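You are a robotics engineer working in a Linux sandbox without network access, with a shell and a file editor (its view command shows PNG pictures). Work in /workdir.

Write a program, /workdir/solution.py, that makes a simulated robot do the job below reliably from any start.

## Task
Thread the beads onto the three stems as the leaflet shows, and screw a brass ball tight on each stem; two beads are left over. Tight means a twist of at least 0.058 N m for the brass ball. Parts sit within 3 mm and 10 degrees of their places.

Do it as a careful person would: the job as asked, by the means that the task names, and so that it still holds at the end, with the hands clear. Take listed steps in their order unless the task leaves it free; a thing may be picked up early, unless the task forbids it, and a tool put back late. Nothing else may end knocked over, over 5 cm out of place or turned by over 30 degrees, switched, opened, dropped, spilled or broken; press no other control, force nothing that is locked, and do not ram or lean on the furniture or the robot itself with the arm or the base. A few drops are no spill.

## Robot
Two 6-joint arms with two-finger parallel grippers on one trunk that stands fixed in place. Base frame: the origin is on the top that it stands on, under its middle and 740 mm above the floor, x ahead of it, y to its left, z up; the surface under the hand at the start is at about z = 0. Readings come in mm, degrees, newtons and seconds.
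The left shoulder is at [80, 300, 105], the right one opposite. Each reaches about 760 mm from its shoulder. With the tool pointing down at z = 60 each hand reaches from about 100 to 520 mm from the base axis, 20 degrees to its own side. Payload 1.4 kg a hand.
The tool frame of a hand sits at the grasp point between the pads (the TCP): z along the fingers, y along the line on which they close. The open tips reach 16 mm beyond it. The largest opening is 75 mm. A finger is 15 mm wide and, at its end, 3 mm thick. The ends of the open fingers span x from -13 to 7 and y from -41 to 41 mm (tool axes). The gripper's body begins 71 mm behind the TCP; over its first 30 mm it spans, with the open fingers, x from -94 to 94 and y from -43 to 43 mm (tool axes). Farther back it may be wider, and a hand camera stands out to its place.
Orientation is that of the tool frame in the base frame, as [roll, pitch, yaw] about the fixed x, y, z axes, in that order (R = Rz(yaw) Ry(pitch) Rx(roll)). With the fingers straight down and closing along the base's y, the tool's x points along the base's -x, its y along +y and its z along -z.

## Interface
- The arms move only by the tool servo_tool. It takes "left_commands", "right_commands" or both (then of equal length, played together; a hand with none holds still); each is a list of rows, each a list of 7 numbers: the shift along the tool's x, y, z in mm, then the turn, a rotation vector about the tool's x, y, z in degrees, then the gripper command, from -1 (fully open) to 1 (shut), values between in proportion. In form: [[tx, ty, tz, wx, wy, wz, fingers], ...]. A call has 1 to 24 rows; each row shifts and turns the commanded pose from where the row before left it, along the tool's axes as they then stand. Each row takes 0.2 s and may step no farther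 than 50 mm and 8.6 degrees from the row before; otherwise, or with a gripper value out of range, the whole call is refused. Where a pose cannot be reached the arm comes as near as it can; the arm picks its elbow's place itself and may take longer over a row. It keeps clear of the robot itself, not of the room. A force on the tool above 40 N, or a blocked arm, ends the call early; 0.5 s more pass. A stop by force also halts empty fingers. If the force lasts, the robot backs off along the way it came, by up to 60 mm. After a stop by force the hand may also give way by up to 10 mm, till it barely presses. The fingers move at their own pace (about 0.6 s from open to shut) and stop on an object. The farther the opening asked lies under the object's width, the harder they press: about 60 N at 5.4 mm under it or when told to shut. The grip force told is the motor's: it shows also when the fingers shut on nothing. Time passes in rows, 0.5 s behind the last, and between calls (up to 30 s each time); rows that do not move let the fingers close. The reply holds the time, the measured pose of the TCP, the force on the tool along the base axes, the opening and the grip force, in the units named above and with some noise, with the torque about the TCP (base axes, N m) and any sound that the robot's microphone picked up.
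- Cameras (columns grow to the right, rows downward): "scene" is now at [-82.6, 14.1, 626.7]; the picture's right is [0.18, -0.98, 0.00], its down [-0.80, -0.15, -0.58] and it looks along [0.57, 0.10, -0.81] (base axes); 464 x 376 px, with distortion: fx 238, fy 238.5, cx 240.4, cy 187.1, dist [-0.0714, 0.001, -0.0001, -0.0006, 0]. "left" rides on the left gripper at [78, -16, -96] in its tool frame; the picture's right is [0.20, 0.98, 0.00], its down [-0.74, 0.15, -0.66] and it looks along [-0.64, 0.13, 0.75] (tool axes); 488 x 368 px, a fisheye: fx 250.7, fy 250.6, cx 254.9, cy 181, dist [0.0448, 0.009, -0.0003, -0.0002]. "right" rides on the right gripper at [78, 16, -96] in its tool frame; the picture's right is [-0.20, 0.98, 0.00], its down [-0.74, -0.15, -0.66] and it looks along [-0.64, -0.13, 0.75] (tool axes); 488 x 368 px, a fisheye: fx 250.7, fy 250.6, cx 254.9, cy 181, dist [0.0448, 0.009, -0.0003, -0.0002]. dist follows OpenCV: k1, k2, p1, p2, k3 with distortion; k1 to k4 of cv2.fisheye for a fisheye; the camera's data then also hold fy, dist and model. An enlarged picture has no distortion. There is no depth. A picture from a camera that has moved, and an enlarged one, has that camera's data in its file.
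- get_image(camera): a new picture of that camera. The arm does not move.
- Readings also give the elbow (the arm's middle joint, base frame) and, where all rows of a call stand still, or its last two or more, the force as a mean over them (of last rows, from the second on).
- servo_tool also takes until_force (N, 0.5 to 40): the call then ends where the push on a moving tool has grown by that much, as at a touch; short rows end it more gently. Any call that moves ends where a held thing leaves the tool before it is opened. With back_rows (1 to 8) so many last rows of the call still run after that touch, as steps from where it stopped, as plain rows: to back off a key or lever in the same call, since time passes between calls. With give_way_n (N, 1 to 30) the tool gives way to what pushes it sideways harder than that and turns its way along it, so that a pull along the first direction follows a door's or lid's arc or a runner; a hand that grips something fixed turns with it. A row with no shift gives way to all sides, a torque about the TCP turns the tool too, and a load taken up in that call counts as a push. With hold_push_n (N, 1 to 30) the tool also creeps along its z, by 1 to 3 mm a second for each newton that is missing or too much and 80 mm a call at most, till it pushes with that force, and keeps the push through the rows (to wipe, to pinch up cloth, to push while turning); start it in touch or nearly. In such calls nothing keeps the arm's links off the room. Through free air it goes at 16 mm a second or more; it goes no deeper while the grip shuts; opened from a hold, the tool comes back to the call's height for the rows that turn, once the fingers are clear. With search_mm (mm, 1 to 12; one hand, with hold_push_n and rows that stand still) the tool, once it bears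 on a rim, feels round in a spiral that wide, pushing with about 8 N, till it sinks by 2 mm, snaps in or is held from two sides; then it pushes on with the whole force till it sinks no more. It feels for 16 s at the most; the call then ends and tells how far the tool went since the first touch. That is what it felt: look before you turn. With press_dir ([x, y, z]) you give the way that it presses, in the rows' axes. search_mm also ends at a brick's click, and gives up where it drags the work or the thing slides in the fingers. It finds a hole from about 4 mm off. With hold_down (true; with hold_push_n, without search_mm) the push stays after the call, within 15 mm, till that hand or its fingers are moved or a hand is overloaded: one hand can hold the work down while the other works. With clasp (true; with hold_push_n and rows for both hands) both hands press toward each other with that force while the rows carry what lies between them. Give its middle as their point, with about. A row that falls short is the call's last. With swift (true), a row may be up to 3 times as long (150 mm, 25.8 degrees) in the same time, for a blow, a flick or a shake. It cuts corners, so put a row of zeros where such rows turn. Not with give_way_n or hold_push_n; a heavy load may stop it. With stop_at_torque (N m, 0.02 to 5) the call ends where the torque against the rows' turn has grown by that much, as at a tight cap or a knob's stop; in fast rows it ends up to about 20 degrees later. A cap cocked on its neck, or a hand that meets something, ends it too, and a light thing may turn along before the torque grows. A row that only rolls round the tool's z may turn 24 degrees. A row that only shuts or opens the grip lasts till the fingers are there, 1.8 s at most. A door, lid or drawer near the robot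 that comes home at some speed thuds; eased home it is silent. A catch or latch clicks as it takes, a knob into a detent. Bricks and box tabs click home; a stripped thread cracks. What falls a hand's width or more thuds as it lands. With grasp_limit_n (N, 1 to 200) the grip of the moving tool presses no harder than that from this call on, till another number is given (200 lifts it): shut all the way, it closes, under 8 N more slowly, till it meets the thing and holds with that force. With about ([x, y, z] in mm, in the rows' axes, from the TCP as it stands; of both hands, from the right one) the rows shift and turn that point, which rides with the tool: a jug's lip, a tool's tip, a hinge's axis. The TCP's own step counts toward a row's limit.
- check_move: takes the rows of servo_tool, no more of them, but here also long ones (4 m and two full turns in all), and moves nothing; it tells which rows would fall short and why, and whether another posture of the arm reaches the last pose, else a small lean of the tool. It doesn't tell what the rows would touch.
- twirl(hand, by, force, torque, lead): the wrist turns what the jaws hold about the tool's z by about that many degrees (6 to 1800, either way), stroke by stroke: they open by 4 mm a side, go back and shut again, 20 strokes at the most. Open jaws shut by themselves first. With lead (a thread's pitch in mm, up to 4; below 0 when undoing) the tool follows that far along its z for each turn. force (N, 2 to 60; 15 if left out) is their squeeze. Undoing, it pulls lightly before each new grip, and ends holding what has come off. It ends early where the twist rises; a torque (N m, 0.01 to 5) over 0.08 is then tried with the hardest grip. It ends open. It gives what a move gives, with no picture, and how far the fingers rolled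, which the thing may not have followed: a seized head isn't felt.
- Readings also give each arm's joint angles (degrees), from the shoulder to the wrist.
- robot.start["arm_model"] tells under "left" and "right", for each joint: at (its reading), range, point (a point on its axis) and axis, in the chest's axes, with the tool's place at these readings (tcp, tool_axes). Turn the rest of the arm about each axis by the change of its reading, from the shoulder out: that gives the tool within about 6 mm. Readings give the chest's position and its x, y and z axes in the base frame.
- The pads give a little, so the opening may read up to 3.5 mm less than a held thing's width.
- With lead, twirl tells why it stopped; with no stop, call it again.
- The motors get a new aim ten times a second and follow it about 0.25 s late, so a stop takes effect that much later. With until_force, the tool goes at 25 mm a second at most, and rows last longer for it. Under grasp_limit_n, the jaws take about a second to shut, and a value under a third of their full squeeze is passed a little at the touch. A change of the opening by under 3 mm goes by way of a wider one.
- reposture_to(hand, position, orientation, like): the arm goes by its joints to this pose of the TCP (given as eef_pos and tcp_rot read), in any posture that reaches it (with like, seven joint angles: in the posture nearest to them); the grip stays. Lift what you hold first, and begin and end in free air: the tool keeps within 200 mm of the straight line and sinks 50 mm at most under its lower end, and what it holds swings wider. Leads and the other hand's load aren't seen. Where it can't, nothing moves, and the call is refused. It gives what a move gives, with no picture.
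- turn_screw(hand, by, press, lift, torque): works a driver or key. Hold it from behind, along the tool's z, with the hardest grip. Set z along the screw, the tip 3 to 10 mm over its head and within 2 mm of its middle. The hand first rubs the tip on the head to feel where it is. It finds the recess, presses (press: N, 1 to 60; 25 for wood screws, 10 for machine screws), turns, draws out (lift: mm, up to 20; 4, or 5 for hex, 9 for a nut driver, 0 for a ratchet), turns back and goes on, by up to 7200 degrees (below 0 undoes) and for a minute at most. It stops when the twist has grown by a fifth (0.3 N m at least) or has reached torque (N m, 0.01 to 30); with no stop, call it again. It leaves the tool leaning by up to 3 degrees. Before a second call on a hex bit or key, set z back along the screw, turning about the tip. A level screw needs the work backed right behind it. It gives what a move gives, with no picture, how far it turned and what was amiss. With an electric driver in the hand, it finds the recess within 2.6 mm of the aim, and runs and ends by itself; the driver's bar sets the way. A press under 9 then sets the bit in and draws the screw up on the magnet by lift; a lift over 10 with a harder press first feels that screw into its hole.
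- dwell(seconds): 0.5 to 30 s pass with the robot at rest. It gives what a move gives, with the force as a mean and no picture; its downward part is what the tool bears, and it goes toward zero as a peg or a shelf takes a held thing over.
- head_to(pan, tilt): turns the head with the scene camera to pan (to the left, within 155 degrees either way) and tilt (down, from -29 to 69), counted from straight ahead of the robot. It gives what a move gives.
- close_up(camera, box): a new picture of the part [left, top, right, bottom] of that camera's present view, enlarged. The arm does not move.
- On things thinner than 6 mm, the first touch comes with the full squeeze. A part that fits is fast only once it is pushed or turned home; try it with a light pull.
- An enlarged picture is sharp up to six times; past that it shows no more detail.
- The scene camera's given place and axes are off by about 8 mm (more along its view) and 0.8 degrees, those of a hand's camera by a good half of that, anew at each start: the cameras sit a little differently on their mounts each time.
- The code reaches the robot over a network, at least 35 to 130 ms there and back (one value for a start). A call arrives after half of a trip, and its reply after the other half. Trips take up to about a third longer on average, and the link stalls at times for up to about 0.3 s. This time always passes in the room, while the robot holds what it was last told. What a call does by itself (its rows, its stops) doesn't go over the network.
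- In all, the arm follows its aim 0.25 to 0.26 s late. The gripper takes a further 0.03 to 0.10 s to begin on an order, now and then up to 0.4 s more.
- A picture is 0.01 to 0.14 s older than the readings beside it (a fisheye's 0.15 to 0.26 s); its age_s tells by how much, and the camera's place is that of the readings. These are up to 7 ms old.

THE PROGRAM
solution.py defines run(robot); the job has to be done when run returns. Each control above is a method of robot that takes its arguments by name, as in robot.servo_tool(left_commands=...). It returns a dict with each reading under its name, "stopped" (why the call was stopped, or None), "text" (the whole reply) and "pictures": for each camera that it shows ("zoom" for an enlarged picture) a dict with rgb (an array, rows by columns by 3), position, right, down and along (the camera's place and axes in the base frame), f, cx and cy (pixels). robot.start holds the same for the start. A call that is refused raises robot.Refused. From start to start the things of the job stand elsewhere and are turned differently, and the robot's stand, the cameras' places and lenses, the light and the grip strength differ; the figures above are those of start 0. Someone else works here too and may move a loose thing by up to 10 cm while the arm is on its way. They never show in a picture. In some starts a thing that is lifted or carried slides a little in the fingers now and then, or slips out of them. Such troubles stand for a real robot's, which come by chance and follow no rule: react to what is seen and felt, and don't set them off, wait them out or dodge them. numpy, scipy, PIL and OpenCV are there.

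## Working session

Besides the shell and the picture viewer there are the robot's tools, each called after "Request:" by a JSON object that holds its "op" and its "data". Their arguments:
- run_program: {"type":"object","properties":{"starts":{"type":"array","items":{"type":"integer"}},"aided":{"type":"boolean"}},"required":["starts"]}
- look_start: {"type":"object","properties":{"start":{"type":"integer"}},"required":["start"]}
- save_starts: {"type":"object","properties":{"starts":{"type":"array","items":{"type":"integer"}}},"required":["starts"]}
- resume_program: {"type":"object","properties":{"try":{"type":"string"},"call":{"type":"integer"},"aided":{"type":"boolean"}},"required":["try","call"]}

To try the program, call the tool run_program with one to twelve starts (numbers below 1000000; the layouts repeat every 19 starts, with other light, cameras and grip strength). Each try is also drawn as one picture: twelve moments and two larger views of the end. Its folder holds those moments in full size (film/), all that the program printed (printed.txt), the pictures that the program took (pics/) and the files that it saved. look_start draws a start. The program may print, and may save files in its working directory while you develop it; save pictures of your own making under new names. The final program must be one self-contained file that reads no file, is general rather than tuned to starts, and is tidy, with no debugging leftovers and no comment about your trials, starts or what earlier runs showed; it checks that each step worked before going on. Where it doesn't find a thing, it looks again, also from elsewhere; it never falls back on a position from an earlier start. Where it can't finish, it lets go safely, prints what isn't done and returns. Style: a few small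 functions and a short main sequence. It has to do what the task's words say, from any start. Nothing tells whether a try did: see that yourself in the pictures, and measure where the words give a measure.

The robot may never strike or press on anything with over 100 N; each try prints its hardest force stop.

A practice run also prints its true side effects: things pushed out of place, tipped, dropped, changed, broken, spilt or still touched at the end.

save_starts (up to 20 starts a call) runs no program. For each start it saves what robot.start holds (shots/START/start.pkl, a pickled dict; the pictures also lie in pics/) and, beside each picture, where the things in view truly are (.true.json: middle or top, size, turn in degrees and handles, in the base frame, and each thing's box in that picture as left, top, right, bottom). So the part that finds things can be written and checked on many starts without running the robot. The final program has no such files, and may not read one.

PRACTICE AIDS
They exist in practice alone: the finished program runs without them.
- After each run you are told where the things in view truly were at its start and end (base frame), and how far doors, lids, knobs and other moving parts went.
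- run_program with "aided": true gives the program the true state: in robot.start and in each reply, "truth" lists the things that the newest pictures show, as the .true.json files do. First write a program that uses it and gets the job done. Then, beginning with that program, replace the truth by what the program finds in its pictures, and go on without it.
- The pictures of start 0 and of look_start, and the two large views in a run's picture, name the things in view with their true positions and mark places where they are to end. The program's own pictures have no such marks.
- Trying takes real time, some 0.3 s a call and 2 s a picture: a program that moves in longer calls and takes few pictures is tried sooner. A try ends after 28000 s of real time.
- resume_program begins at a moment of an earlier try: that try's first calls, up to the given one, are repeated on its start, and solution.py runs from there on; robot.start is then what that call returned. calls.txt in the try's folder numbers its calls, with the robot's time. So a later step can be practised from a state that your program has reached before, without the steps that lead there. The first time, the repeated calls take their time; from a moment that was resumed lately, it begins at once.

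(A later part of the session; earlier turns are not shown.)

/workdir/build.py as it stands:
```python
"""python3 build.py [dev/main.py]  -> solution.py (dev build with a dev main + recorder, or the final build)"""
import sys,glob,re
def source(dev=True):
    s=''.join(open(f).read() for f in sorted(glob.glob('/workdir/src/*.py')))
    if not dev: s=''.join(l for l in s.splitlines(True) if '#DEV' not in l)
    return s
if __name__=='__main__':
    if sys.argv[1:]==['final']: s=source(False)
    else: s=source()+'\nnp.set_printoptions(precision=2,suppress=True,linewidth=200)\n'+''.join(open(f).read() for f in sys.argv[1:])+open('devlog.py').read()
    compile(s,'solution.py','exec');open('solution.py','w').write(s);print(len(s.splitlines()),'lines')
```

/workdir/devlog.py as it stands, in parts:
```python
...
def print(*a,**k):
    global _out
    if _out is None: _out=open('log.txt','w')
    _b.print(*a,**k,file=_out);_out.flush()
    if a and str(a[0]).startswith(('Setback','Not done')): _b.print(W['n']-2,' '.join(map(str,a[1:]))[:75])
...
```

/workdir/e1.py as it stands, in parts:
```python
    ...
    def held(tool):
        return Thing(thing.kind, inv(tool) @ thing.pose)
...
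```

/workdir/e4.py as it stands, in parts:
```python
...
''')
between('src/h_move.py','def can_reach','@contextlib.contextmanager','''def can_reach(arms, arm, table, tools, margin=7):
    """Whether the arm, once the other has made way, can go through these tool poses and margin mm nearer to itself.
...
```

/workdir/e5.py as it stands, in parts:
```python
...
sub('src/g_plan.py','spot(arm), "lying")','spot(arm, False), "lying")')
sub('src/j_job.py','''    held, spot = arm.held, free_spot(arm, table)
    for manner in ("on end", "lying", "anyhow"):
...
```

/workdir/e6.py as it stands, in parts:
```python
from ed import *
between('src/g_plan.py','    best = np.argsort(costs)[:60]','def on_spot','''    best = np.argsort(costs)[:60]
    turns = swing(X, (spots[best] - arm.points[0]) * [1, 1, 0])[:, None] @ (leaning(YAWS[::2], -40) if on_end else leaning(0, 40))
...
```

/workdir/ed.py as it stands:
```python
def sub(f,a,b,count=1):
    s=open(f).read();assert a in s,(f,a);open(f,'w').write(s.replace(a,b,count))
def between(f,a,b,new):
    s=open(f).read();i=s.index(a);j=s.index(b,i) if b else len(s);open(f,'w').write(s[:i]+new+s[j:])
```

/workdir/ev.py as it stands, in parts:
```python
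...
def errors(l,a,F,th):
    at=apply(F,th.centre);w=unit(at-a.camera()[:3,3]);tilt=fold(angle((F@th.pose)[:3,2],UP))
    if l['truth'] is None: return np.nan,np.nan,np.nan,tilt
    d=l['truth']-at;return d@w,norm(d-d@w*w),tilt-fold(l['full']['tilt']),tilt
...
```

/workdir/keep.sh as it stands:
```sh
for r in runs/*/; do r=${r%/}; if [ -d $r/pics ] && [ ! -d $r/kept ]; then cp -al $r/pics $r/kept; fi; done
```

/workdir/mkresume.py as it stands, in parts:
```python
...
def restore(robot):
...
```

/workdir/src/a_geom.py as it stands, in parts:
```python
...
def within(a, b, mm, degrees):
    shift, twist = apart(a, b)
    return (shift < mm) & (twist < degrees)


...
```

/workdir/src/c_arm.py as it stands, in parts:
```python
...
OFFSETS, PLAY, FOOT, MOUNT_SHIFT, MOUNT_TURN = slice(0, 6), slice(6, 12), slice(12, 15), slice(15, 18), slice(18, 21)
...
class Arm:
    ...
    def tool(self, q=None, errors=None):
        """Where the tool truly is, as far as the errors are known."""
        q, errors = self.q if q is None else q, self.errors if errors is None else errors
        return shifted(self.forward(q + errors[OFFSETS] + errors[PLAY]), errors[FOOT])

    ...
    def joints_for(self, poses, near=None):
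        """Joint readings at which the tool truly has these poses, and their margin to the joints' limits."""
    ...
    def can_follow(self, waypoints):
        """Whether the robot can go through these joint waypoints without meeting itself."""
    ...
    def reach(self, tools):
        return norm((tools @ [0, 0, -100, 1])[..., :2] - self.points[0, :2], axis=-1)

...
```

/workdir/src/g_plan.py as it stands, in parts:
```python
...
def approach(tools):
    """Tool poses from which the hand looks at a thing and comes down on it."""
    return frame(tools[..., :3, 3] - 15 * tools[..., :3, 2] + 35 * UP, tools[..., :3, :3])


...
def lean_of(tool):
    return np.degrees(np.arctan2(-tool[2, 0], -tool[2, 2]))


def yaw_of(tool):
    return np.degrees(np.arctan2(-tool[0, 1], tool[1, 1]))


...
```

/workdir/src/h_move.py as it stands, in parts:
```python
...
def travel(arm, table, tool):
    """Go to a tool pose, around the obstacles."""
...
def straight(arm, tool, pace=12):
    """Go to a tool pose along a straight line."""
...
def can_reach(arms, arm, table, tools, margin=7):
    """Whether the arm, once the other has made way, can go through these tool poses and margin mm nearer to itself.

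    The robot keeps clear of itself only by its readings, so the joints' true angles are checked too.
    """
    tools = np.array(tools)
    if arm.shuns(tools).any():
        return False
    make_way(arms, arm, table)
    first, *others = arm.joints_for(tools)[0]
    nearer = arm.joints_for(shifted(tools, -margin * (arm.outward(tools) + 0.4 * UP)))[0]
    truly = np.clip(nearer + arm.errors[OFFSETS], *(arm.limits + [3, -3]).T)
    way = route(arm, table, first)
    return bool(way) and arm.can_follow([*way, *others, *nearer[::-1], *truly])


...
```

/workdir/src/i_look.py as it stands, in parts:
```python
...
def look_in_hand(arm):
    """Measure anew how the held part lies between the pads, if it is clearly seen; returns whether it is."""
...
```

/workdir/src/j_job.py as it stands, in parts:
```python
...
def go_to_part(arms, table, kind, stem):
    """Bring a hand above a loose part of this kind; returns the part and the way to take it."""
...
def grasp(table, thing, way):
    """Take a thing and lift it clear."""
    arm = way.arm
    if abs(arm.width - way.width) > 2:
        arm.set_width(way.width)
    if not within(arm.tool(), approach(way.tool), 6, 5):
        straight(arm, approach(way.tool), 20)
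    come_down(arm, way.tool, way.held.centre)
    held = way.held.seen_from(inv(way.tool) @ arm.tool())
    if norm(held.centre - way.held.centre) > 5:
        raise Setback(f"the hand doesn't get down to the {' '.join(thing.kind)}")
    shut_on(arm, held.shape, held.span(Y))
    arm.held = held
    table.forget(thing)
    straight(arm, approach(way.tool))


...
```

Request:
{"op": "run_program", "data": {"starts": [347,353,356,357,358,360,352,354], "aided": true}}

```text
start 347: the program ran to its end; ended at 1962 s after 6833 calls; force stops 0; side effects: none; picture: runs/041_start347/film.png
truly, at the start (base frame, mm): orange disc bead middle [180.0, 201.0, 18.0], turned 87.0 degrees; teal round bead middle [183.0, -147.0, 21.0], turned -6.0 degrees; yellow barrel bead middle [329.0, -287.0, 25.0], turned 38.0 degrees; white round bead middle [311.0, -235.0, 21.0], turned -90.0 degrees; red double-cone bead middle [235.0, 134.0, 22.0], turned 92.0 degrees; blue barrel bead middle [258.0, -180.0, 25.0], turned -90.0 degrees; white cube bead middle [236.0, 266.0, 8.0], turned 153.0 degrees; red round bead middle [119.0, 230.0, 9.0], turned 118.0 degrees; teal barrel bead middle [111.0, -234.0, 13.0], turned -61.0 degrees; yellow double-cone bead middle [313.0, 224.0, 22.0], turned 118.0 degrees; teal disc bead middle [261.0, -308.0, 18.0], turned -78.0 degrees; blue cube bead middle [266.0, 173.0, 20.0], turned 27.0 degrees; yellow round bead middle [271.0, -216.0, 21.0], turned 92.0 degrees; white disc bead middle [311.0, -180.0, 18.0], turned -90.0 degrees; orange round bead middle [293.0, 296.0, 9.0], turned 162.0 degrees; brass ball middle [418.0, 6.0, 25.0], turned 18.0 degrees
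truly, at the end (base frame, mm): orange disc bead middle [180.0, 201.0, 18.0], turned 87.0 degrees; teal round bead middle [183.0, -147.0, 21.0], turned -6.0 degrees; yellow barrel bead middle [329.0, -287.0, 25.0], turned 38.0 degrees; white round bead middle [311.0, -235.0, 21.0], turned -90.0 degrees; red double-cone bead middle [235.0, 134.0, 22.0], turned 92.0 degrees; blue barrel bead middle [258.0, -180.0, 25.0], turned -90.0 degrees; white cube bead middle [236.0, 266.0, 8.0], turned 153.0 degrees; red round bead middle [265.0, -45.0, 45.0], turned 143.0 degrees; teal barrel bead middle [111.0, -234.0, 13.0], turned -61.0 degrees; yellow double-cone bead middle [313.0, 224.0, 22.0], turned 118.0 degrees; teal disc bead middle [261.0, -308.0, 18.0], turned -78.0 degrees; blue cube bead middle [266.0, 173.0, 20.0], turned 27.0 degrees; yellow round bead middle [271.0, -216.0, 21.0], turned 92.0 degrees; white disc bead middle [311.0, -180.0, 18.0], turned -90.0 degrees; orange round bead middle [293.0, 296.0, 9.0], turned 162.0 degrees; brass ball middle [418.0, 6.0, 25.0], turned 18.0 degrees
hard [('red', 'round'), ('teal', 'barrel')] 3 3
0 the arm fell short of its aim
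1 there is no way to take the teal barrel
1 there is no way to take the teal barrel
1 there is no way to take the teal barrel
1 there is no way to take the teal barrel
1 there is no way to take the teal barrel
1 there is no way to take the teal barrel
FAILED ('teal', 'barrel')
real s 3551 06:44:01

start 353: the program ran to its end; ended at 328 s after 214 calls; force stops 0; side effects: none; picture: runs/041_start353/film.png
truly, at the start (base frame, mm): orange disc bead middle [212.0, 96.0, 11.0], turned -68.0 degrees; teal round bead middle [230.0, -221.0, 21.0], turned -180.0 degrees; yellow barrel bead middle [405.0, -400.0, 8.0], turned -176.0 degrees; white round bead middle [439.0, -316.0, 21.0], turned -38.0 degrees; red double-cone bead middle [308.0, 40.0, 22.0], turned -90.0 degrees; blue barrel bead middle [308.0, -230.0, 25.0], turned -90.0 degrees; white cube bead middle [308.0, 150.0, 20.0], turned -90.0 degrees; red round bead middle [275.0, 192.0, 21.0], turned -49.0 degrees; teal barrel bead middle [255.0, -285.0, 25.0], turned -90.0 degrees; yellow double-cone bead middle [432.0, 87.0, 22.0], turned -92.0 degrees; teal disc bead middle [282.0, -398.0, 6.0], turned -75.0 degrees; blue cube bead middle [334.0, 103.0, 20.0], turned -94.0 degrees; yellow round bead middle [340.0, -291.0, 21.0], turned 156.0 degrees; white disc bead middle [420.0, -257.0, 18.0], turned 2.0 degrees; orange round bead middle [404.0, 141.0, 21.0], turned 60.0 degrees; brass ball middle [208.0, -97.0, 13.0], turned -152.0 degrees
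truly, at the end (base frame, mm): orange disc bead middle [212.0, 96.0, 11.0], turned -68.0 degrees; teal round bead middle [230.0, -221.0, 21.0], turned -180.0 degrees; yellow barrel bead middle [314.0, -39.0, 49.0], turned -53.0 degrees; white round bead middle [439.0, -316.0, 21.0], turned -38.0 degrees; red double-cone bead middle [308.0, 40.0, 22.0], turned -90.0 degrees; blue barrel bead middle [308.0, -230.0, 25.0], turned -90.0 degrees; white cube bead middle [308.0, 150.0, 20.0], turned -90.0 degrees; red round bead middle [275.0, 192.0, 21.0], turned -49.0 degrees; teal barrel bead middle [255.0, -285.0, 25.0], turned -90.0 degrees; yellow double-cone bead middle [432.0, 87.0, 22.0], turned -92.0 degrees; teal disc bead middle [282.0, -398.0, 6.0], turned -75.0 degrees; blue cube bead middle [334.0, 103.0, 20.0], turned -94.0 degrees; yellow round bead middle [340.0, -291.0, 21.0], turned 156.0 degrees; white disc bead middle [420.0, -257.0, 18.0], turned 2.0 degrees; orange round bead middle [404.0, 141.0, 21.0], turned 60.0 degrees; brass ball middle [208.0, -97.0, 13.0], turned -152.0 degrees
hard [('yellow', 'barrel')] 3 2
real s 430 05:52:00

start 356: the program ran to its end; ended at 357 s after 206 calls; force stops 0; side effects: none; picture: runs/041_start356/film.png
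truly, at the start (base frame, mm): orange disc bead middle [255.0, 45.0, 18.0], turned -90.0 degrees; teal round bead middle [189.0, -291.0, 10.0], turned 136.0 degrees; yellow barrel bead middle [410.0, -443.0, 13.0], turned -121.0 degrees; white round bead middle [416.0, -344.0, 21.0], turned -3.0 degrees; red double-cone bead middle [308.0, -10.0, 22.0], turned -90.0 degrees; blue barrel bead middle [308.0, -280.0, 25.0], turned -90.0 degrees; white cube bead middle [308.0, 100.0, 20.0], turned -90.0 degrees; red round bead middle [255.0, 100.0, 21.0], turned -90.0 degrees; teal barrel bead middle [194.0, -342.0, 8.0], turned 87.0 degrees; yellow double-cone bead middle [468.0, 48.0, 22.0], turned 130.0 degrees; teal disc bead middle [272.0, -430.0, 18.0], turned -106.0 degrees; blue cube bead middle [308.0, 45.0, 20.0], turned -90.0 degrees; yellow round bead middle [308.0, -335.0, 21.0], turned -90.0 degrees; white disc bead middle [416.0, -256.0, 18.0], turned -166.0 degrees; orange round bead middle [346.0, 218.0, 9.0], turned 25.0 degrees; brass ball middle [393.0, 95.0, 25.0], turned 18.0 degrees
truly, at the end (base frame, mm): orange disc bead middle [255.0, 45.0, 18.0], turned -90.0 degrees; teal round bead middle [314.0, -90.0, 45.0], turned 178.0 degrees; yellow barrel bead middle [410.0, -443.0, 13.0], turned -121.0 degrees; white round bead middle [416.0, -344.0, 21.0], turned -3.0 degrees; red double-cone bead middle [308.0, -10.0, 22.0], turned -90.0 degrees; blue barrel bead middle [308.0, -280.0, 25.0], turned -90.0 degrees; white cube bead middle [308.0, 100.0, 20.0], turned -90.0 degrees; red round bead middle [255.0, 100.0, 21.0], turned -90.0 degrees; teal barrel bead middle [315.0, -145.0, 49.0], turned 15.0 degrees; yellow double-cone bead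 middle [468.0, 48.0, 22.0], turned 130.0 degrees; teal disc bead middle [272.0, -430.0, 18.0], turned -106.0 degrees; blue cube bead middle [308.0, 45.0, 20.0], turned -90.0 degrees; yellow round bead middle [308.0, -335.0, 21.0], turned -90.0 degrees; white disc bead middle [416.0, -256.0, 18.0], turned -166.0 degrees; orange round bead middle [346.0, 218.0, 9.0], turned 25.0 degrees; brass ball middle [393.0, 95.0, 25.0], turned 18.0 degrees
hard [('teal', 'round'), ('teal', 'barrel')] 3 3
real s 428 05:51:22

start 357: the program ran to its end; ended at 289 s after 349 calls; force stops 0; side effects: none; picture: runs/041_start357/film.png
truly, at the start (base frame, mm): orange disc bead middle [133.0, 218.0, 6.0], turned 96.0 degrees; teal round bead middle [175.0, -112.0, 21.0], turned 20.0 degrees; yellow barrel bead middle [368.0, -250.0, 25.0], turned 55.0 degrees; white round bead middle [334.0, -186.0, 21.0], turned 165.0 degrees; red double-cone bead middle [247.0, 149.0, 22.0], turned 138.0 degrees; blue barrel bead middle [301.0, -136.0, 25.0], turned 141.0 degrees; white cube bead middle [277.0, 307.0, 8.0], turned -112.0 degrees; red round bead middle [177.0, 276.0, 21.0], turned -8.0 degrees; teal barrel bead middle [132.0, -167.0, 13.0], turned -20.0 degrees; yellow double-cone bead middle [392.0, 231.0, 22.0], turned -37.0 degrees; teal disc bead middle [258.0, -240.0, 18.0], turned -90.0 degrees; blue cube bead middle [258.0, 195.0, 20.0], turned -90.0 degrees; yellow round bead middle [258.0, -185.0, 21.0], turned -90.0 degrees; white disc bead middle [381.0, -71.0, 18.0], turned 86.0 degrees; orange round bead middle [353.0, 321.0, 9.0], turned 142.0 degrees; brass ball middle [144.0, -38.0, 13.0], turned 77.0 degrees
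truly, at the end (base frame, mm): orange disc bead middle [265.0, 61.0, 42.0], turned 107.0 degrees; teal round bead middle [175.0, -112.0, 21.0], turned 20.0 degrees; yellow barrel bead middle [368.0, -250.0, 25.0], turned 55.0 degrees; white round bead middle [334.0, -186.0, 21.0], turned 165.0 degrees; red double-cone bead middle [265.0, 61.0, 57.0], turned 91.0 degrees; blue barrel bead middle [301.0, -136.0, 25.0], turned 141.0 degrees; white cube bead middle [277.0, 307.0, 8.0], turned -112.0 degrees; red round bead middle [177.0, 276.0, 21.0], turned -8.0 degrees; teal barrel bead middle [132.0, -167.0, 13.0], turned -20.0 degrees; yellow double-cone bead middle [392.0, 231.0, 22.0], turned -37.0 degrees; teal disc bead middle [258.0, -240.0, 18.0], turned -90.0 degrees; blue cube bead middle [258.0, 195.0, 20.0], turned -90.0 degrees; yellow round bead middle [258.0, -185.0, 21.0], turned -90.0 degrees; white disc bead middle [381.0, -71.0, 18.0], turned 86.0 degrees; orange round bead middle [353.0, 321.0, 9.0], turned 142.0 degrees; brass ball middle [144.0, -38.0, 13.0], turned 77.0 degrees
hard [('orange', 'disc'), ('red', 'double-cone')] 3 3
real s 390 05:51:14

start 358: the program ran to its end; ended at 277 s after 170 calls; force stops 0; side effects: none; picture: runs/041_start358/film.png
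truly, at the start (base frame, mm): orange disc bead middle [180.0, 210.0, 18.0], turned -165.0 degrees; teal round bead middle [191.0, -151.0, 21.0], turned -31.0 degrees; yellow barrel bead middle [371.0, -290.0, 25.0], turned 89.0 degrees; white round bead middle [419.0, -226.0, 21.0], turned -149.0 degrees; red double-cone bead middle [248.0, 97.0, 22.0], turned -75.0 degrees; blue barrel bead middle [258.0, -180.0, 25.0], turned -90.0 degrees; white cube bead middle [227.0, 267.0, 8.0], turned 147.0 degrees; red round bead middle [176.0, 266.0, 9.0], turned 147.0 degrees; teal barrel bead middle [205.0, -235.0, 25.0], turned -90.0 degrees; yellow double-cone bead middle [400.0, 194.0, 22.0], turned 41.0 degrees; teal disc bead middle [268.0, -301.0, 18.0], turned -169.0 degrees; blue cube bead middle [258.0, 145.0, 20.0], turned -90.0 degrees; yellow round bead middle [258.0, -235.0, 21.0], turned -90.0 degrees; white disc bead middle [412.0, -160.0, 18.0], turned -81.0 degrees; orange round bead middle [339.0, 268.0, 9.0], turned 50.0 degrees; brass ball middle [354.0, -149.0, 25.0], turned 21.0 degrees
truly, at the end (base frame, mm): orange disc bead middle [265.0, 10.0, 42.0], turned 156.0 degrees; teal round bead middle [191.0, -151.0, 21.0], turned -31.0 degrees; yellow barrel bead middle [371.0, -290.0, 25.0], turned 89.0 degrees; white round bead middle [419.0, -226.0, 21.0], turned -149.0 degrees; red double-cone bead middle [248.0, 97.0, 22.0], turned -75.0 degrees; blue barrel bead middle [258.0, -180.0, 25.0], turned -90.0 degrees; white cube bead middle [227.0, 267.0, 8.0], turned 147.0 degrees; red round bead middle [264.0, -44.0, 45.0], turned 48.0 degrees; teal barrel bead middle [205.0, -235.0, 25.0], turned -90.0 degrees; yellow double-cone bead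 middle [400.0, 194.0, 22.0], turned 41.0 degrees; teal disc bead middle [268.0, -301.0, 18.0], turned -169.0 degrees; blue cube bead middle [258.0, 145.0, 20.0], turned -90.0 degrees; yellow round bead middle [258.0, -235.0, 21.0], turned -90.0 degrees; white disc bead middle [412.0, -160.0, 18.0], turned -81.0 degrees; orange round bead middle [339.0, 268.0, 9.0], turned 50.0 degrees; brass ball middle [354.0, -149.0, 25.0], turned 21.0 degrees
hard [('orange', 'disc'), ('red', 'round')] 3 2
real s 355 05:50:10

start 360: the program ran to its end; ended at 288 s after 196 calls; force stops 0; side effects: none; picture: runs/041_start360/film.png
truly, at the start (base frame, mm): orange disc bead middle [179.0, 219.0, 18.0], turned -167.0 degrees; teal round bead middle [205.0, -130.0, 21.0], turned -90.0 degrees; yellow barrel bead middle [399.0, -268.0, 25.0], turned -117.0 degrees; white round bead middle [429.0, -199.0, 21.0], turned -111.0 degrees; red double-cone bead middle [258.0, 140.0, 22.0], turned -90.0 degrees; blue barrel bead middle [258.0, -130.0, 25.0], turned -90.0 degrees; white cube bead middle [285.0, 279.0, 20.0], turned 38.0 degrees; red round bead middle [140.0, 276.0, 9.0], turned 125.0 degrees; teal barrel bead middle [205.0, -185.0, 25.0], turned -90.0 degrees; yellow double-cone bead middle [311.0, 195.0, 22.0], turned -90.0 degrees; teal disc bead middle [258.0, -240.0, 18.0], turned -90.0 degrees; blue cube bead middle [234.0, 246.0, 20.0], turned 5.0 degrees; yellow round bead middle [258.0, -185.0, 21.0], turned -90.0 degrees; white disc bead middle [350.0, -109.0, 18.0], turned -93.0 degrees; orange round bead middle [345.0, 262.0, 21.0], turned -90.0 degrees; brass ball middle [422.0, -78.0, 25.0], turned -136.0 degrees
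truly, at the end (base frame, mm): orange disc bead middle [266.0, 61.0, 42.0], turned 163.0 degrees; teal round bead middle [205.0, -130.0, 21.0], turned -90.0 degrees; yellow barrel bead middle [399.0, -268.0, 25.0], turned -117.0 degrees; white round bead middle [429.0, -199.0, 21.0], turned -111.0 degrees; red double-cone bead middle [258.0, 140.0, 22.0], turned -90.0 degrees; blue barrel bead middle [258.0, -130.0, 25.0], turned -90.0 degrees; white cube bead middle [285.0, 279.0, 20.0], turned 38.0 degrees; red round bead middle [265.0, 6.0, 45.0], turned 137.0 degrees; teal barrel bead middle [205.0, -185.0, 25.0], turned -90.0 degrees; yellow double-cone bead middle [311.0, 195.0, 22.0], turned -90.0 degrees; teal disc bead middle [258.0, -240.0, 18.0], turned -90.0 degrees; blue cube bead middle [234.0, 246.0, 20.0], turned 5.0 degrees; yellow round bead middle [258.0, -185.0, 21.0], turned -90.0 degrees; white disc bead middle [350.0, -109.0, 18.0], turned -92.0 degrees; orange round bead middle [345.0, 262.0, 21.0], turned -90.0 degrees; brass ball middle [422.0, -78.0, 25.0], turned -136.0 degrees
hard [('orange', 'disc'), ('red', 'round')] 3 3
real s 374 05:50:23

start 352: the program ran to its end; ended at 249 s after 247 calls; force stops 0; side effects: none; picture: runs/041_start352/film.png
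truly, at the start (base frame, mm): orange disc bead middle [179.0, 188.0, 18.0], turned -143.0 degrees; teal round bead middle [123.0, -130.0, 9.0], turned -179.0 degrees; yellow barrel bead middle [359.0, -258.0, 25.0], turned -58.0 degrees; white round bead middle [311.0, -235.0, 21.0], turned -90.0 degrees; red double-cone bead middle [258.0, 90.0, 22.0], turned -90.0 degrees; blue barrel bead middle [268.0, -201.0, 25.0], turned 174.0 degrees; white cube bead middle [241.0, 230.0, 20.0], turned 160.0 degrees; red round bead middle [140.0, 234.0, 9.0], turned -58.0 degrees; teal barrel bead middle [205.0, -235.0, 25.0], turned -90.0 degrees; yellow double-cone bead middle [364.0, 177.0, 22.0], turned -95.0 degrees; teal disc bead middle [258.0, -308.0, 18.0], turned -21.0 degrees; blue cube bead middle [258.0, 145.0, 20.0], turned -90.0 degrees; yellow round bead middle [258.0, -235.0, 21.0], turned -90.0 degrees; white disc bead middle [311.0, -180.0, 18.0], turned -90.0 degrees; orange round bead middle [318.0, 298.0, 9.0], turned 25.0 degrees; brass ball middle [384.0, 264.0, 13.0], turned 131.0 degrees
truly, at the end (base frame, mm): orange disc bead middle [179.0, 188.0, 18.0], turned -143.0 degrees; teal round bead middle [123.0, -130.0, 9.0], turned -179.0 degrees; yellow barrel bead middle [359.0, -258.0, 25.0], turned -58.0 degrees; white round bead middle [311.0, -235.0, 21.0], turned -90.0 degrees; red double-cone bead middle [258.0, 90.0, 22.0], turned -90.0 degrees; blue barrel bead middle [268.0, -201.0, 25.0], turned 174.0 degrees; white cube bead middle [241.0, 230.0, 20.0], turned 160.0 degrees; red round bead middle [265.0, -45.0, 45.0], turned -99.0 degrees; teal barrel bead middle [205.0, -235.0, 25.0], turned -90.0 degrees; yellow double-cone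 bead middle [364.0, 177.0, 22.0], turned -95.0 degrees; teal disc bead middle [258.0, -308.0, 18.0], turned -21.0 degrees; blue cube bead middle [258.0, 145.0, 20.0], turned -90.0 degrees; yellow round bead middle [258.0, -235.0, 21.0], turned -90.0 degrees; white disc bead middle [311.0, -180.0, 18.0], turned -90.0 degrees; orange round bead middle [318.0, 298.0, 9.0], turned 25.0 degrees; brass ball middle [384.0, 264.0, 13.0], turned 131.0 degrees
hard [('red', 'round')] 3 3
real s 349 05:50:33

start 354: the program ran to its end; ended at 172 s after 104 calls; force stops 0; side effects: none; picture: runs/041_start354/film.png
truly, at the start (base frame, mm): orange disc bead middle [266.0, 162.0, 18.0], turned -121.0 degrees; teal round bead middle [200.0, -137.0, 10.0], turned 64.0 degrees; yellow barrel bead middle [430.0, -265.0, 25.0], turned -25.0 degrees; white round bead middle [412.0, -231.0, 21.0], turned 177.0 degrees; red double-cone bead middle [291.0, 75.0, 22.0], turned -173.0 degrees; blue barrel bead middle [345.0, -181.0, 25.0], turned 94.0 degrees; white cube bead middle [308.0, 200.0, 20.0], turned -90.0 degrees; red round bead middle [206.0, 233.0, 9.0], turned 48.0 degrees; teal barrel bead middle [255.0, -235.0, 25.0], turned -90.0 degrees; yellow double-cone bead middle [361.0, 145.0, 22.0], turned -90.0 degrees; teal disc bead middle [308.0, -290.0, 18.0], turned -90.0 degrees; blue cube bead middle [308.0, 145.0, 20.0], turned -90.0 degrees; yellow round bead middle [305.0, -218.0, 21.0], turned -91.0 degrees; white disc bead middle [414.0, -108.0, 18.0], turned 175.0 degrees; orange round bead middle [410.0, 287.0, 9.0], turned -34.0 degrees; brass ball middle [390.0, -21.0, 25.0], turned 25.0 degrees
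truly, at the end (base frame, mm): orange disc bead middle [266.0, 162.0, 18.0], turned -121.0 degrees; teal round bead middle [200.0, -137.0, 10.0], turned 64.0 degrees; yellow barrel bead middle [430.0, -265.0, 25.0], turned -25.0 degrees; white round bead middle [412.0, -231.0, 21.0], turned 177.0 degrees; red double-cone bead middle [291.0, 75.0, 22.0], turned -173.0 degrees; blue barrel bead middle [345.0, -181.0, 25.0], turned 94.0 degrees; white cube bead middle [308.0, 200.0, 20.0], turned -90.0 degrees; red round bead middle [206.0, 233.0, 9.0], turned 48.0 degrees; teal barrel bead middle [255.0, -235.0, 25.0], turned -90.0 degrees; yellow double-cone bead middle [361.0, 145.0, 22.0], turned -90.0 degrees; teal disc bead middle [308.0, -290.0, 18.0], turned -90.0 degrees; blue cube bead middle [308.0, 145.0, 20.0], turned -90.0 degrees; yellow round bead middle [305.0, -218.0, 21.0], turned -91.0 degrees; white disc bead middle [414.0, -108.0, 18.0], turned 175.0 degrees; orange round bead middle [410.0, 287.0, 9.0], turned -34.0 degrees; brass ball middle [307.0, -398.0, 13.0], turned -113.0 degrees
hard [] 3 2
real s 232 05:47:59
```

```bash
cd /workdir && export OMP_NUM_THREADS=1 OPENBLAS_NUM_THREADS=1; sh keep.sh; L=runs/041_start347/log.txt; grep -v check_move $L | cut -c1-210 | sed -n 1,200p | grep -n -E "STEP|plan|Setback|calibrated|stopped|look" | cut -c1-230 | head -50; grep check_move $L | sed -E 's/.*(left|right) hand would fall short: row ([0-9]+).*/\1 \2/' | sort | uniq -c | sort -k2,2 -k3,3n | tr '\n' ';'; echo; grep -h -B2 -A0 "set at" runs/041*/log.txt | grep -E "set at|lowered" | cut -c1-120; grep -l "teal barrel" runs/0*/printed.txt | head; for s in runs/03[1-5]_start*; do n=${s##*start}; [ $((n % 19)) = 5 ] && echo $s $(wc -l < $s/calls.txt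) $(head -c 300 $s/printed.txt | tr '\n' '|'); done
```

```text
1:STEP -1_0 get_ready () t 0.0 call 0 05:44:50
10:calibrated left 2 4 [-0.08  1.01 -0.86  0.88 -0.11  1.   -0.11  0.04  0.03 -0.    0.19  0.04 10.65 17.24 -0.94 -1.17 -3.76 -4.23 -0.28 -0.06  0.32]
17:calibrated right 2 4 [ 0.43 -0.09  0.15 -0.51  1.77  1.08  0.13 -0.02  0.05  0.09  0.23 -0.03  8.3  18.72 -0.56 -1.49 -4.09  5.88 -0.65  0.06  0.33]
18:STEP 0_0 put_on_stem (('red', 'round'), 1) t 101.7 call 68 05:46:45
19:  plan [133.04 247.24   8.7 ] 0 left 30.5 [-10. -20.] [ 3.  -0.  12.9] 34.6 [0. 0. 0.] lack 2.5
20:   fit 15 look 1 [-6.85  1.46 -1.57] 2 [('red round', 72), ('red double-cone', 39), ('red barrel', 26)]
21:   TRUE look ('red', 'round') depth -1.1 across [ 5.67 -1.91  0.76] tilt 0 2
22:  plan [132.97 247.16   8.7 ] 0 left 23.5 [-31. -25.] [-0.   0.  12.9] 34.6 [-6.78  1.54 -1.57] lack 1.7
23:   stopped: ["rm can: row 1 (row 1: the arm would meet the robot's body; short by 12.0 mm and 1.0 degrees)"]
24:Setback: the arm fell short of its aim
25:STEP 0_1 put_on_stem (('red', 'round'), 1) t 195.6 call 358 05:50:51
30:  plan [132.88 247.26   8.7 ] 0 left 26.2 [ 20. -25.] [ 3.   0.  12.9] 26.6 [0. 0. 0.] lack 0
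31:   fit 20 look 1 [-7.92  1.31 -0.75] 3 [('red round', 86), ('red double-cone', 50), ('red barrel', 44)]
32:   TRUE look ('red', 'round') depth -1.2 across [ 6.74 -1.7  -0.09] tilt 0 3
33:  plan [132.79 247.16   8.7 ] 0 left 20.6 [ 20. -30.] [ 3.   0.  12.9] 34.6 [-7.83  1.41 -0.75] lack 0.9
47:  plan [310.  390.    8.7] 0 left 8.1 [70. 25.] [ 1.5  0.  10.3] 34.6 [0. 0. 0.] lack 0
48:   fit 22 look 1 [-2.43  1.59 -2.09] 2 [('red round', 59), ('red double-cone', 29), ('red barrel', 8)]
49:   TRUE look ('red', 'round') depth -2.8 across [ 4.96 -0.43  0.49] tilt 0 2
50:  plan [309.87 389.87   8.7 ] 0 left 3.7 [70. 25.] [ 1.5  0.  10.3] 34.6 [-2.3   1.71 -2.09] lack 0
71:STEP 1_0 put_on_stem (('teal', 'barrel'), 1) t 370.0 call 570 05:53:45
72:  plan [ 122.35 -217.39   12.45] 0 right 14.8 [ 20. -15.] [ 4.5  0.  11.6] 29.9 [0. 0. 0.] lack 0
73:   fit 29 look 1 [-3.76 -2.23 -0.79] 1 [('teal barrel', 67), ('teal round', 8), ('teal disc', 7), ('teal double-cone', 1)]
74:   TRUE look ('teal', 'barrel') depth -0.5 across [3.64 2.36 0.86] tilt 0 1
75:  plan [ 122.31 -217.35   12.45] 0 right 22.2 [ -1. -35.] [ 1.5  0.  11.6] 21.9 [-3.71 -2.27 -0.79] lack 1.0
76:   fit 30 look 1 [-4.89 -1.25  1.21] 0 [('teal barrel', 79), ('teal disc', 15), ('teal round', 11), ('teal double-cone', 10)]
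77:   TRUE look ('teal', 'barrel') depth 0.5 across [ 4.7   1.38 -0.2 ] tilt 0 0
78:Setback: there is no way to take the teal barrel
79:STEP 1_1 put_on_stem (('teal', 'barrel'), 1) t 636.0 call 1763 06:03:10
84:  plan [ 122.38 -217.46   12.45] 0 right 14.8 [ 20. -15.] [ 4.5  0.  11.6] 29.9 [0. 0. 0.] lack 0
85:   fit 35 look 1 [-3.77 -2.42 -0.91] 1 [('teal barrel', 64), ('teal round', 6), ('teal disc', 4), ('teal double-cone', -1)]
86:   TRUE look ('teal', 'barrel') depth -0.7 across [3.65 2.61 0.8 ] tilt 0 1
87:Setback: there is no way to take the teal barrel
88:STEP 1_2 put_on_stem (('teal', 'barrel'), 1) t 863.3 call 2616 06:10:42
93:  plan [ 122.37 -217.43   12.45] 0 right 14.8 [ 20. -15.] [ 4.5 -0.  11.6] 29.9 [0. 0. 0.] lack 0
94:   fit 40 look 1 [-3.6  -2.33 -0.73] 1 [('teal barrel', 67), ('teal round', 5), ('teal disc', 3), ('teal double-cone', -2)]
95:   TRUE look ('teal', 'barrel') depth -0.5 across [3.46 2.5  0.76] tilt 0 1
96:Setback: there is no way to take the teal barrel
97:STEP 1_3 put_on_stem (('teal', 'barrel'), 1) t 1080.4 call 3472 06:17:45
102:  plan [ 122.03 -217.36   12.45] 0 right 18.7 [  3. -30.] [ 0.   0.  12.9] 21.9 [0. 0. 0.] lack 0
103:   fit 45 look 1 [-4.71 -1.59  1.25] 1 [('teal barrel', 80), ('teal round', 18), ('teal double-cone', 14), ('teal disc', 5)]
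104:   TRUE look ('teal', 'barrel') depth 0.7 across [ 4.77  1.76 -0.04] tilt 0 1
105:Setback: there is no way to take the teal barrel
106:STEP 1_4 put_on_stem (('teal', 'barrel'), 1) t 1317.7 call 4411 06:25:04
111:  plan [ 122.35 -217.44   12.45] 0 right 14.8 [ 20. -15.] [ 4.5  0.  11.6] 29.9 [0. 0. 0.] lack 0
112:   fit 50 look 1 [-3.53 -2.07 -0.8 ] 1 [('teal barrel', 71), ('teal round', 7), ('teal disc', 3), ('teal double-cone', -1)]
113:   TRUE look ('teal', 'barrel') depth -0.6 across [3.44 2.25 0.78] tilt 0 1
114:  plan [ 122.3  -217.39   12.45] 0 right 21.9 [ -0. -35.] [ 1.5  0.  11.6] 21.9 [-3.49 -2.12 -0.8 ] lack 0.9
115:   fit 51 look 1 [-5.16 -1.22  0.91] 0 [('teal barrel', 78), ('teal round', 19), ('teal double-cone', 13), ('teal disc', 13)]
116:   TRUE look ('teal', 'barrel') depth 0.1 across [ 4.97  1.37 -0.26] tilt 0 0
117:Setback: there is no way to take the teal barrel
     10 left 7;      4 left 8;     17 left 9;     79 left 10;     45 left 11;    114 left 12;    403 left 13;    414 left 14;    169 left 15;     71 left 16;    128 left 17;     33 right 5;      7 right 6;      3 right 7;     19 right 8;    123 right 9;    279 right 10;    757 right 11;   1101 right 12;   1316 right 13;   1128 right 14;    231 right 15;     15 right 16;     16 right 17;
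   lowered 0.24771021581248043 0.08400654885020176
   lowered 0.24771021581248043 0.08400654885020176
   set at [-1.88 -0.27  0.25] [-1.3 -1.   3.1]
   lowered -0.451562270038556 -0.0752396888428819
   lowered -0.451562270038556 -0.0752396888428819
   set at [-2.42 -2.16 -0.45] [-2.9 -0.6  0.3]
   lowered 0.2701526748475782 0.08416366890859128
   lowered 0.2701526748475782 0.08416366890859128
   set at [ 1.03 -2.71  0.27] [-1.5 -2.8  1.4]
   lowered 0.9789507997738198 0.31927701788668483
   lowered 0.8880778240652987 0.5473053198433123
   set at [-2.41 -3.09  0.82] [-2.5 -2.9  3.9]
   lowered 0.47716225366296783 0.1579439611840442
   lowered 0.47716225366296783 0.1579439611840442
   set at [-1.84 -3.7   0.48] [-1.1 -2.2  0.4]
   lowered 1.5660809736247892 0.39487114692006364
   lowered -2.0224487715223667 -0.05621654035424506
   set at [-2.73  3.13 -2.02] [-3.3  0.4 -0.1]
   lowered -0.43231325192896364 -0.29775706540051505
   lowered -0.43231325192896364 -0.29775706540051505
   set at [-3.34 -2.17 -0.43] [ 0.4 -2.3  0. ]
   lowered 0.10349071472843363 -0.027988953814651385
   lowered 0.10349071472843363 -0.027988953814651385
   set at [-1.01 -1.77  0.1 ] [-2.2 -3.7  0.1]
   lowered 0.5881336674085684 0.060801359536641564
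   lowered 0.5849951846416168 0.33056713460490217
   set at [-2.02 -2.5   0.6 ] [ 0.8 -1.2  2.5]
   lowered -0.5948930679077105 -0.19344136023159508
   lowered -0.5948930679077105 -0.19344136023159508
   set at [-1.27 -0.62 -0.59] [-3.  -2.9  0.8]
   lowered -0.7583361749946462 -0.20971124889184378
   lowered -0.7583361749946462 -0.20971124889184378
   set at [-2.14  1.23 -0.76] [-1.8 -0.3  0.5]
   lowered 0.21511985018554292 0.09064971028056168
   lowered 0.21511985018554292 0.09064971028056168
   set at [-3.3  -0.01  0.22] [-2.6 -1.7  2.5]
runs/020_start1/printed.txt
runs/025_start61/printed.txt
runs/025_start62/printed.txt
runs/025_start69/printed.txt
runs/025_start71/printed.txt
runs/025_start72/printed.txt
runs/025_start75/printed.txt
runs/027_start81/printed.txt
runs/027_start87/printed.txt
runs/027_start90/printed.txt
runs/031_start195 1156 20 a pose is out of reach|real s 3428 23:12:59|
runs/033_start309 1088
```

```bash
cd /workdir && export OMP_NUM_THREADS=1 OPENBLAS_NUM_THREADS=1 && python3 - <<'E'
from ed import *
f='src/g_plan.py'
f='src/h_move.py'
sub(f,'''    The robot keeps clear of itself only by its readings, so the joints' true angles are checked too.
''','''    The robot keeps clear of itself only by its readings, so a wide margin covers the joints' true angles too.
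''')
sub(f,'''    truly = np.clip(nearer + arm.errors[OFFSETS], *(arm.limits + [3, -3]).T)
''','''    truly = np.clip(nearer + arm.errors[OFFSETS], *(arm.limits + [3, -3]).T) if margin > 2 else []
''')
E
cat dev/r215.py; cat mkresume.py; ls runs/041_start347/states
```

```text
MODEL={'left': {'at': [0.6, 24.93, 0.0, 76.85, 78.58, 89.09, 0.99], 'range': [[-148.0, 173.0], [-88.0, 118.0], [0.0, 0.0], [2.0, 175.0], [-88.0, 88.0], [2.0, 178.0], [-118.0, 118.0]], 'point': [[60.0, 300.0, -40.9], [80.0, 299.8, 0.0], [80.0, 299.8, 0.0], [191.3, 298.6, 239.4], [443.4, 295.9, 248.1], [482.4, 295.6, 173.9], [442.7, 295.4, 138.8]], 'axis': [[0.0, 0.0, -1.0], [0.0105, 0.9999, 0.0], [0.0, 0.0, 0.0], [0.0105, 0.9999, 0.0], [0.0105, 0.9999, 0.0], [0.9999, -0.0105, -0.0063], [0.0065, 0.0158, 0.9999]], 'slides': [False, False, False, False, False, False, False], 'tcp': [397.8, 293.0, 8.1], 'tool_axes': [[-1.0, -0.0068, 0.0066], [-0.0069, 0.9999, -0.0158], [-0.0065, -0.0158, -0.9999]]}, 'right': {'at': [0.52, 25.96, 0.0, 73.61, 81.49, 89.3, 0.93], 'range': [[-148.0, 173.0], [-88.0, 118.0], [0.0, 0.0], [2.0, 175.0], [-88.0, 88.0], [2.0, 178.0], [-118.0, 118.0]], 'point': [[60.0, -300.0, -40.9], [80.0, -299.8, 0.0], [80.0, -299.8, 0.0], [195.6, -298.7, 237.4], [447.1, -296.4, 255.8], [485.3, -296.1, 181.1], [445.1, -296.1, 146.5]], 'axis': [[0.0, 0.0, 1.0], [-0.0091, 1.0, 0.0], [0.0, 0.0, 0.0], [-0.0091, 1.0, 0.0], [-0.0091, 1.0, 0.0], [-0.9998, -0.0091, 0.0185], [-0.0186, 0.012, -0.9998]], 'slides': [False, False, False, False, False, False, False], 'tcp': [398.7, -294.2, 16.4], 'tool_axes': [[-0.9998, 0.0071, 0.0187], [0.0073, 0.9999, 0.0119], [-0.0186, 0.012, -0.9998]]}}
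def run(robot):
    robot.start={**robot.start,'arm_model':MODEL,'pictures':{s:robot.get_image(camera=s)['pictures'][s] for s in ('left','right')}}
    arms,table=[Arm(robot,side) for side in("left","right")],Table()
    _b.print('ready',persist(arms,table,get_ready),[t.centre for t in table.loose(STACKS[0][0])])
    _b.print('disc',persist(arms,table,put_on_stem,STACKS[0][0],0))
    persist(arms,table,stand_clear)
"""python3 mkresume.py runs/020_start1 ball -> dev/_resume.py (restores arms and table of that moment)"""
import sys,pickle,base64,zlib,load,numpy as np
run,tag=sys.argv[1:3];S=pickle.load(open(f'{run}/states/{tag}.pkl','rb'));C=load.calls(run)
start=C[0][3];start.pop('truth',None);last={}
for n,_,_,r in C:
    if n<=S['n']: last={**last,**{k:v for k,v in r.items() if k.startswith(('left_','right_','time'))}}
first=pickle.load(open(f'{run}/states/0_0.pkl','rb'))['table']['base'] if 'base0' not in S else S['base0']
def plain(x):
    if isinstance(x,np.ndarray): return ('__a',x.tolist())
    if isinstance(x,np.generic): return x.item()
    if isinstance(x,dict): return {k:plain(v) for k,v in x.items()}
    if isinstance(x,(list,tuple)): return type(x)(plain(v) for v in x)
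    return x
blob=base64.b64encode(zlib.compress(pickle.dumps(plain((start,last,S,first))))).decode()
open('dev/_resume.py','w').write(f'BLOB="{blob}"\n'+'''
def restore(robot):
    import zlib
    def full(x):
        if isinstance(x,tuple) and len(x)==2 and isinstance(x[0],str) and x[0]=='__a': return np.array(x[1])
        if isinstance(x,dict): return {k:full(v) for k,v in x.items()}
        if isinstance(x,(list,tuple)): return type(x)(full(v) for v in x)
        return x
    start,last,S,first=full(pickle.loads(zlib.decompress(base64.b64decode(BLOB))))
    for c,p in start['pictures'].items(): p['rgb']=np.zeros((376,464,3) if c=='scene' else (368,488,3),np.uint8)
    robot.start=start;robot.n=S['n'];arms=[Arm(robot,s) for s in ('left','right')]
    for a,d in zip(arms,S['arms']):
        a.read(last)
        for k,v in d.items(): setattr(a,k,v)
        a.held=a.held and Thing(*a.held)
    t=Table()
    for k,v in S['table'].items(): setattr(t,k,v)
    t.stacks=[[Thing(*x) for x in s] for s in S['stacks']];t.sightings=[[Thing(*x) for x in s] for s in S['sightings']]
    W['table']=t;W['base0']=first
    return arms,t
''')
print('call',S['n'])
-1_0.pkl
0_0.pkl
0_1.pkl
1_0.pkl
1_1.pkl
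1_2.pkl
1_3.pkl
1_4.pkl
1_5.pkl
2_0.pkl
```

```bash
cd /workdir && export OMP_NUM_THREADS=1 OPENBLAS_NUM_THREADS=1 && python3 mkresume.py runs/041_start347 1_0 && cat > dev/r347.py <<'E'
def run(robot):
    arms,table=restore(robot)
    t0=_t.time();all_plans,reach=plans,can_reach;seen=[]
    def last_level(teams,*a):
        return (o for o in all_plans(teams,*a) if len(teams)==1 or o[1]==2)
    def timed(arms,arm,table,tools,margin=7):
        if _t.time()-t0>330: raise RuntimeError('time up')
        ok=reach(arms,arm,table,tools,margin);seen.append(ok)
        if ok: _b.print('passes after',len(seen),'margin',margin,np.round([yaw_of(tools[-1]),lean_of(tools[-1])]),round(_t.time()-t0))
        return ok
    globals().update(plans=last_level,can_reach=timed)
    thing,way=go_to_part(arms,table,('teal','barrel'),1)
    grasp(table,thing,way)
    _b.print('in hand',look_in_hand(way.arm),way.arm.held.centre,way.arm.force,round(_t.time()-t0))
E
python3 build.py dev/state.py dev/_resume.py dev/r347.py
```

```text
call 570
1777 lines
```

Request:
{"op": "resume_program", "data": {"try": "041_start347", "call": 570, "aided": true}}

```text
start 347: the program ran to its end; ended at 483 s after 412 calls; force stops 0; side effects: none; picture: runs/042_start347/film.png
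truly, at the start (base frame, mm): orange disc bead middle [180.0, 201.0, 18.0], turned 87.0 degrees; teal round bead middle [183.0, -147.0, 21.0], turned -6.0 degrees; yellow barrel bead middle [329.0, -287.0, 25.0], turned 38.0 degrees; white round bead middle [311.0, -235.0, 21.0], turned -90.0 degrees; red double-cone bead middle [235.0, 134.0, 22.0], turned 92.0 degrees; blue barrel bead middle [258.0, -180.0, 25.0], turned -90.0 degrees; white cube bead middle [236.0, 266.0, 8.0], turned 153.0 degrees; red round bead middle [119.0, 230.0, 9.0], turned 118.0 degrees; teal barrel bead middle [111.0, -234.0, 13.0], turned -61.0 degrees; yellow double-cone bead middle [313.0, 224.0, 22.0], turned 118.0 degrees; teal disc bead middle [261.0, -308.0, 18.0], turned -78.0 degrees; blue cube bead middle [266.0, 173.0, 20.0], turned 27.0 degrees; yellow round bead middle [271.0, -216.0, 21.0], turned 92.0 degrees; white disc bead middle [311.0, -180.0, 18.0], turned -90.0 degrees; orange round bead middle [293.0, 296.0, 9.0], turned 162.0 degrees; brass ball middle [418.0, 6.0, 25.0], turned 18.0 degrees
truly, at the end (base frame, mm): orange disc bead middle [180.0, 201.0, 18.0], turned 87.0 degrees; teal round bead middle [183.0, -147.0, 21.0], turned -6.0 degrees; red double-cone bead middle [235.0, 134.0, 22.0], turned 92.0 degrees; blue barrel bead middle [258.0, -180.0, 25.0], turned -90.0 degrees; white cube bead middle [236.0, 266.0, 8.0], turned 153.0 degrees; red round bead middle [265.0, -45.0, 45.0], turned 143.0 degrees; teal barrel bead middle [111.0, -234.0, 13.0], turned -61.0 degrees; yellow double-cone bead middle [313.0, 224.0, 22.0], turned 118.0 degrees; teal disc bead middle [261.0, -308.0, 18.0], turned -78.0 degrees; blue cube bead middle [266.0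, 173.0, 20.0], turned 27.0 degrees; yellow round bead middle [271.0, -216.0, 21.0], turned 92.0 degrees; white disc bead middle [311.0, -180.0, 18.0], turned -90.0 degrees; orange round bead middle [293.0, 296.0, 9.0], turned 162.0 degrees; brass ball middle [418.0, 6.0, 25.0], turned 18.0 degrees; brass ball middle [418.0, 57.0, 25.0], turned 59.0 degrees; brass ball middle [395.0, 142.0, 25.0], turned 52.0 degrees
passes after 344 margin 2 [ 20. -15.] 146
passes after 400 margin 2 [ -1. -25.] 191
Traceback (most recent call last):
  File "solution.py", line 1775, in run
    try: _run(REC)
         ~~~~^^^^^
  File "solution.py", line 1746, in run
    grasp(table,thing,way)
    ~~~~~^^^^^^^^^^^^^^^^^
  File "solution.py", line 1467, in grasp
    straight(arm, approach(way.tool), 20)
    ~~~~~~~~^^^^^^^^^^^^^^^^^^^^^^^^^^^^^
  File "solution.py", line 1178, in straight
    move(arm, np.clip(q, *arm.limits.T), pace + 1)
    ~~~~^^^^^^^^^^^^^^^^^^^^^^^^^^^^^^^^^^^^^^^^^^
  File "solution.py", line 1152, in move
    raise Setback(stopped)
<run_path>.Setback: the arm fell short of its aim

real s 193 06:54:29
```

```bash
cd /workdir && grep -v check_move runs/042_start347/log.txt | cut -c1-220 | tail; python3 - <<'E'
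from ed import *
sub('src/j_job.py','''    if not within(arm.tool(), approach(way.tool), 6, 5):
        straight(arm, approach(way.tool), 20)
''','''    if not within(arm.tool(), approach(way.tool), 6, 5):
        if arm.can_follow([arm.joints_for(approach(way.tool))[0]]):
            straight(arm, approach(way.tool), 20)
        else:
            travel(arm, table, approach(way.tool))
''')
sub('dev/r347.py','''        ok=reach(arms,arm,table,tools,margin);seen.append(ok)
''','''        ok=len(seen)>=343 and reach(arms,arm,table,tools,margin);seen.append(ok)
''')
E
export OMP_NUM_THREADS=1 OPENBLAS_NUM_THREADS=1; python3 build.py dev/state.py dev/_resume.py dev/r347.py
```

```text
  File "solution.py", line 1467, in grasp
    straight(arm, approach(way.tool), 20)
    ~~~~~~~~^^^^^^^^^^^^^^^^^^^^^^^^^^^^^
  File "solution.py", line 1178, in straight
    move(arm, np.clip(q, *arm.limits.T), pace + 1)
    ~~~~^^^^^^^^^^^^^^^^^^^^^^^^^^^^^^^^^^^^^^^^^^
  File "solution.py", line 1152, in move
    raise Setback(stopped)
<run_path>.Setback: the arm fell short of its aim

1780 lines
```

Request:
{"op": "resume_program", "data": {"try": "041_start347", "call": 570, "aided": true}}

```text
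start 347: the program ran to its end; ended at 488 s after 318 calls; force stops 0; side effects: none; picture: runs/043_start347/film.png
truly, at the start (base frame, mm): orange disc bead middle [180.0, 201.0, 18.0], turned 87.0 degrees; teal round bead middle [183.0, -147.0, 21.0], turned -6.0 degrees; yellow barrel bead middle [329.0, -287.0, 25.0], turned 38.0 degrees; white round bead middle [311.0, -235.0, 21.0], turned -90.0 degrees; red double-cone bead middle [235.0, 134.0, 22.0], turned 92.0 degrees; blue barrel bead middle [258.0, -180.0, 25.0], turned -90.0 degrees; white cube bead middle [236.0, 266.0, 8.0], turned 153.0 degrees; red round bead middle [119.0, 230.0, 9.0], turned 118.0 degrees; teal barrel bead middle [111.0, -234.0, 13.0], turned -61.0 degrees; yellow double-cone bead middle [313.0, 224.0, 22.0], turned 118.0 degrees; teal disc bead middle [261.0, -308.0, 18.0], turned -78.0 degrees; blue cube bead middle [266.0, 173.0, 20.0], turned 27.0 degrees; yellow round bead middle [271.0, -216.0, 21.0], turned 92.0 degrees; white disc bead middle [311.0, -180.0, 18.0], turned -90.0 degrees; orange round bead middle [293.0, 296.0, 9.0], turned 162.0 degrees; brass ball middle [418.0, 6.0, 25.0], turned 18.0 degrees
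truly, at the end (base frame, mm): orange disc bead middle [180.0, 201.0, 18.0], turned 87.0 degrees; teal round bead middle [183.0, -147.0, 21.0], turned -6.0 degrees; yellow barrel bead middle [329.0, -287.0, 25.0], turned 38.0 degrees; white round bead middle [311.0, -235.0, 21.0], turned -90.0 degrees; red double-cone bead middle [235.0, 134.0, 22.0], turned 92.0 degrees; blue barrel bead middle [258.0, -180.0, 25.0], turned -90.0 degrees; white cube bead middle [236.0, 266.0, 8.0], turned 153.0 degrees; red round bead middle [265.0, -45.0, 45.0], turned 143.0 degrees; teal barrel bead middle [111.0, -234.0, 13.0], turned -61.0 degrees; yellow double-cone bead middle [313.0, 224.0, 22.0], turned 118.0 degrees; teal disc bead middle [261.0, -308.0, 18.0], turned -78.0 degrees; blue cube bead middle [266.0, 173.0, 20.0], turned 27.0 degrees; yellow round bead middle [271.0, -216.0, 21.0], turned 92.0 degrees; white disc bead middle [311.0, -180.0, 18.0], turned -90.0 degrees; orange round bead middle [293.0, 296.0, 9.0], turned 162.0 degrees; brass ball middle [418.0, 6.0, 25.0], turned 18.0 degrees
passes after 375 margin 2 [ -0. -25.] 41
Traceback (most recent call last):
  File "solution.py", line 1778, in run
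    try: _run(REC)
         ~~~~^^^^^
  File "solution.py", line 1748, in run
    thing,way=go_to_part(arms,table,('teal','barrel'),1)
              ~~~~~~~~~~^^^^^^^^^^^^^^^^^^^^^^^^^^^^^^^^
  File "solution.py", line 1449, in go_to_part
    raise Setback(f"there is no way to take the {' '.join(kind)}")
<run_path>.Setback: there is no way to take the teal barrel

real s 179 06:58:16
```

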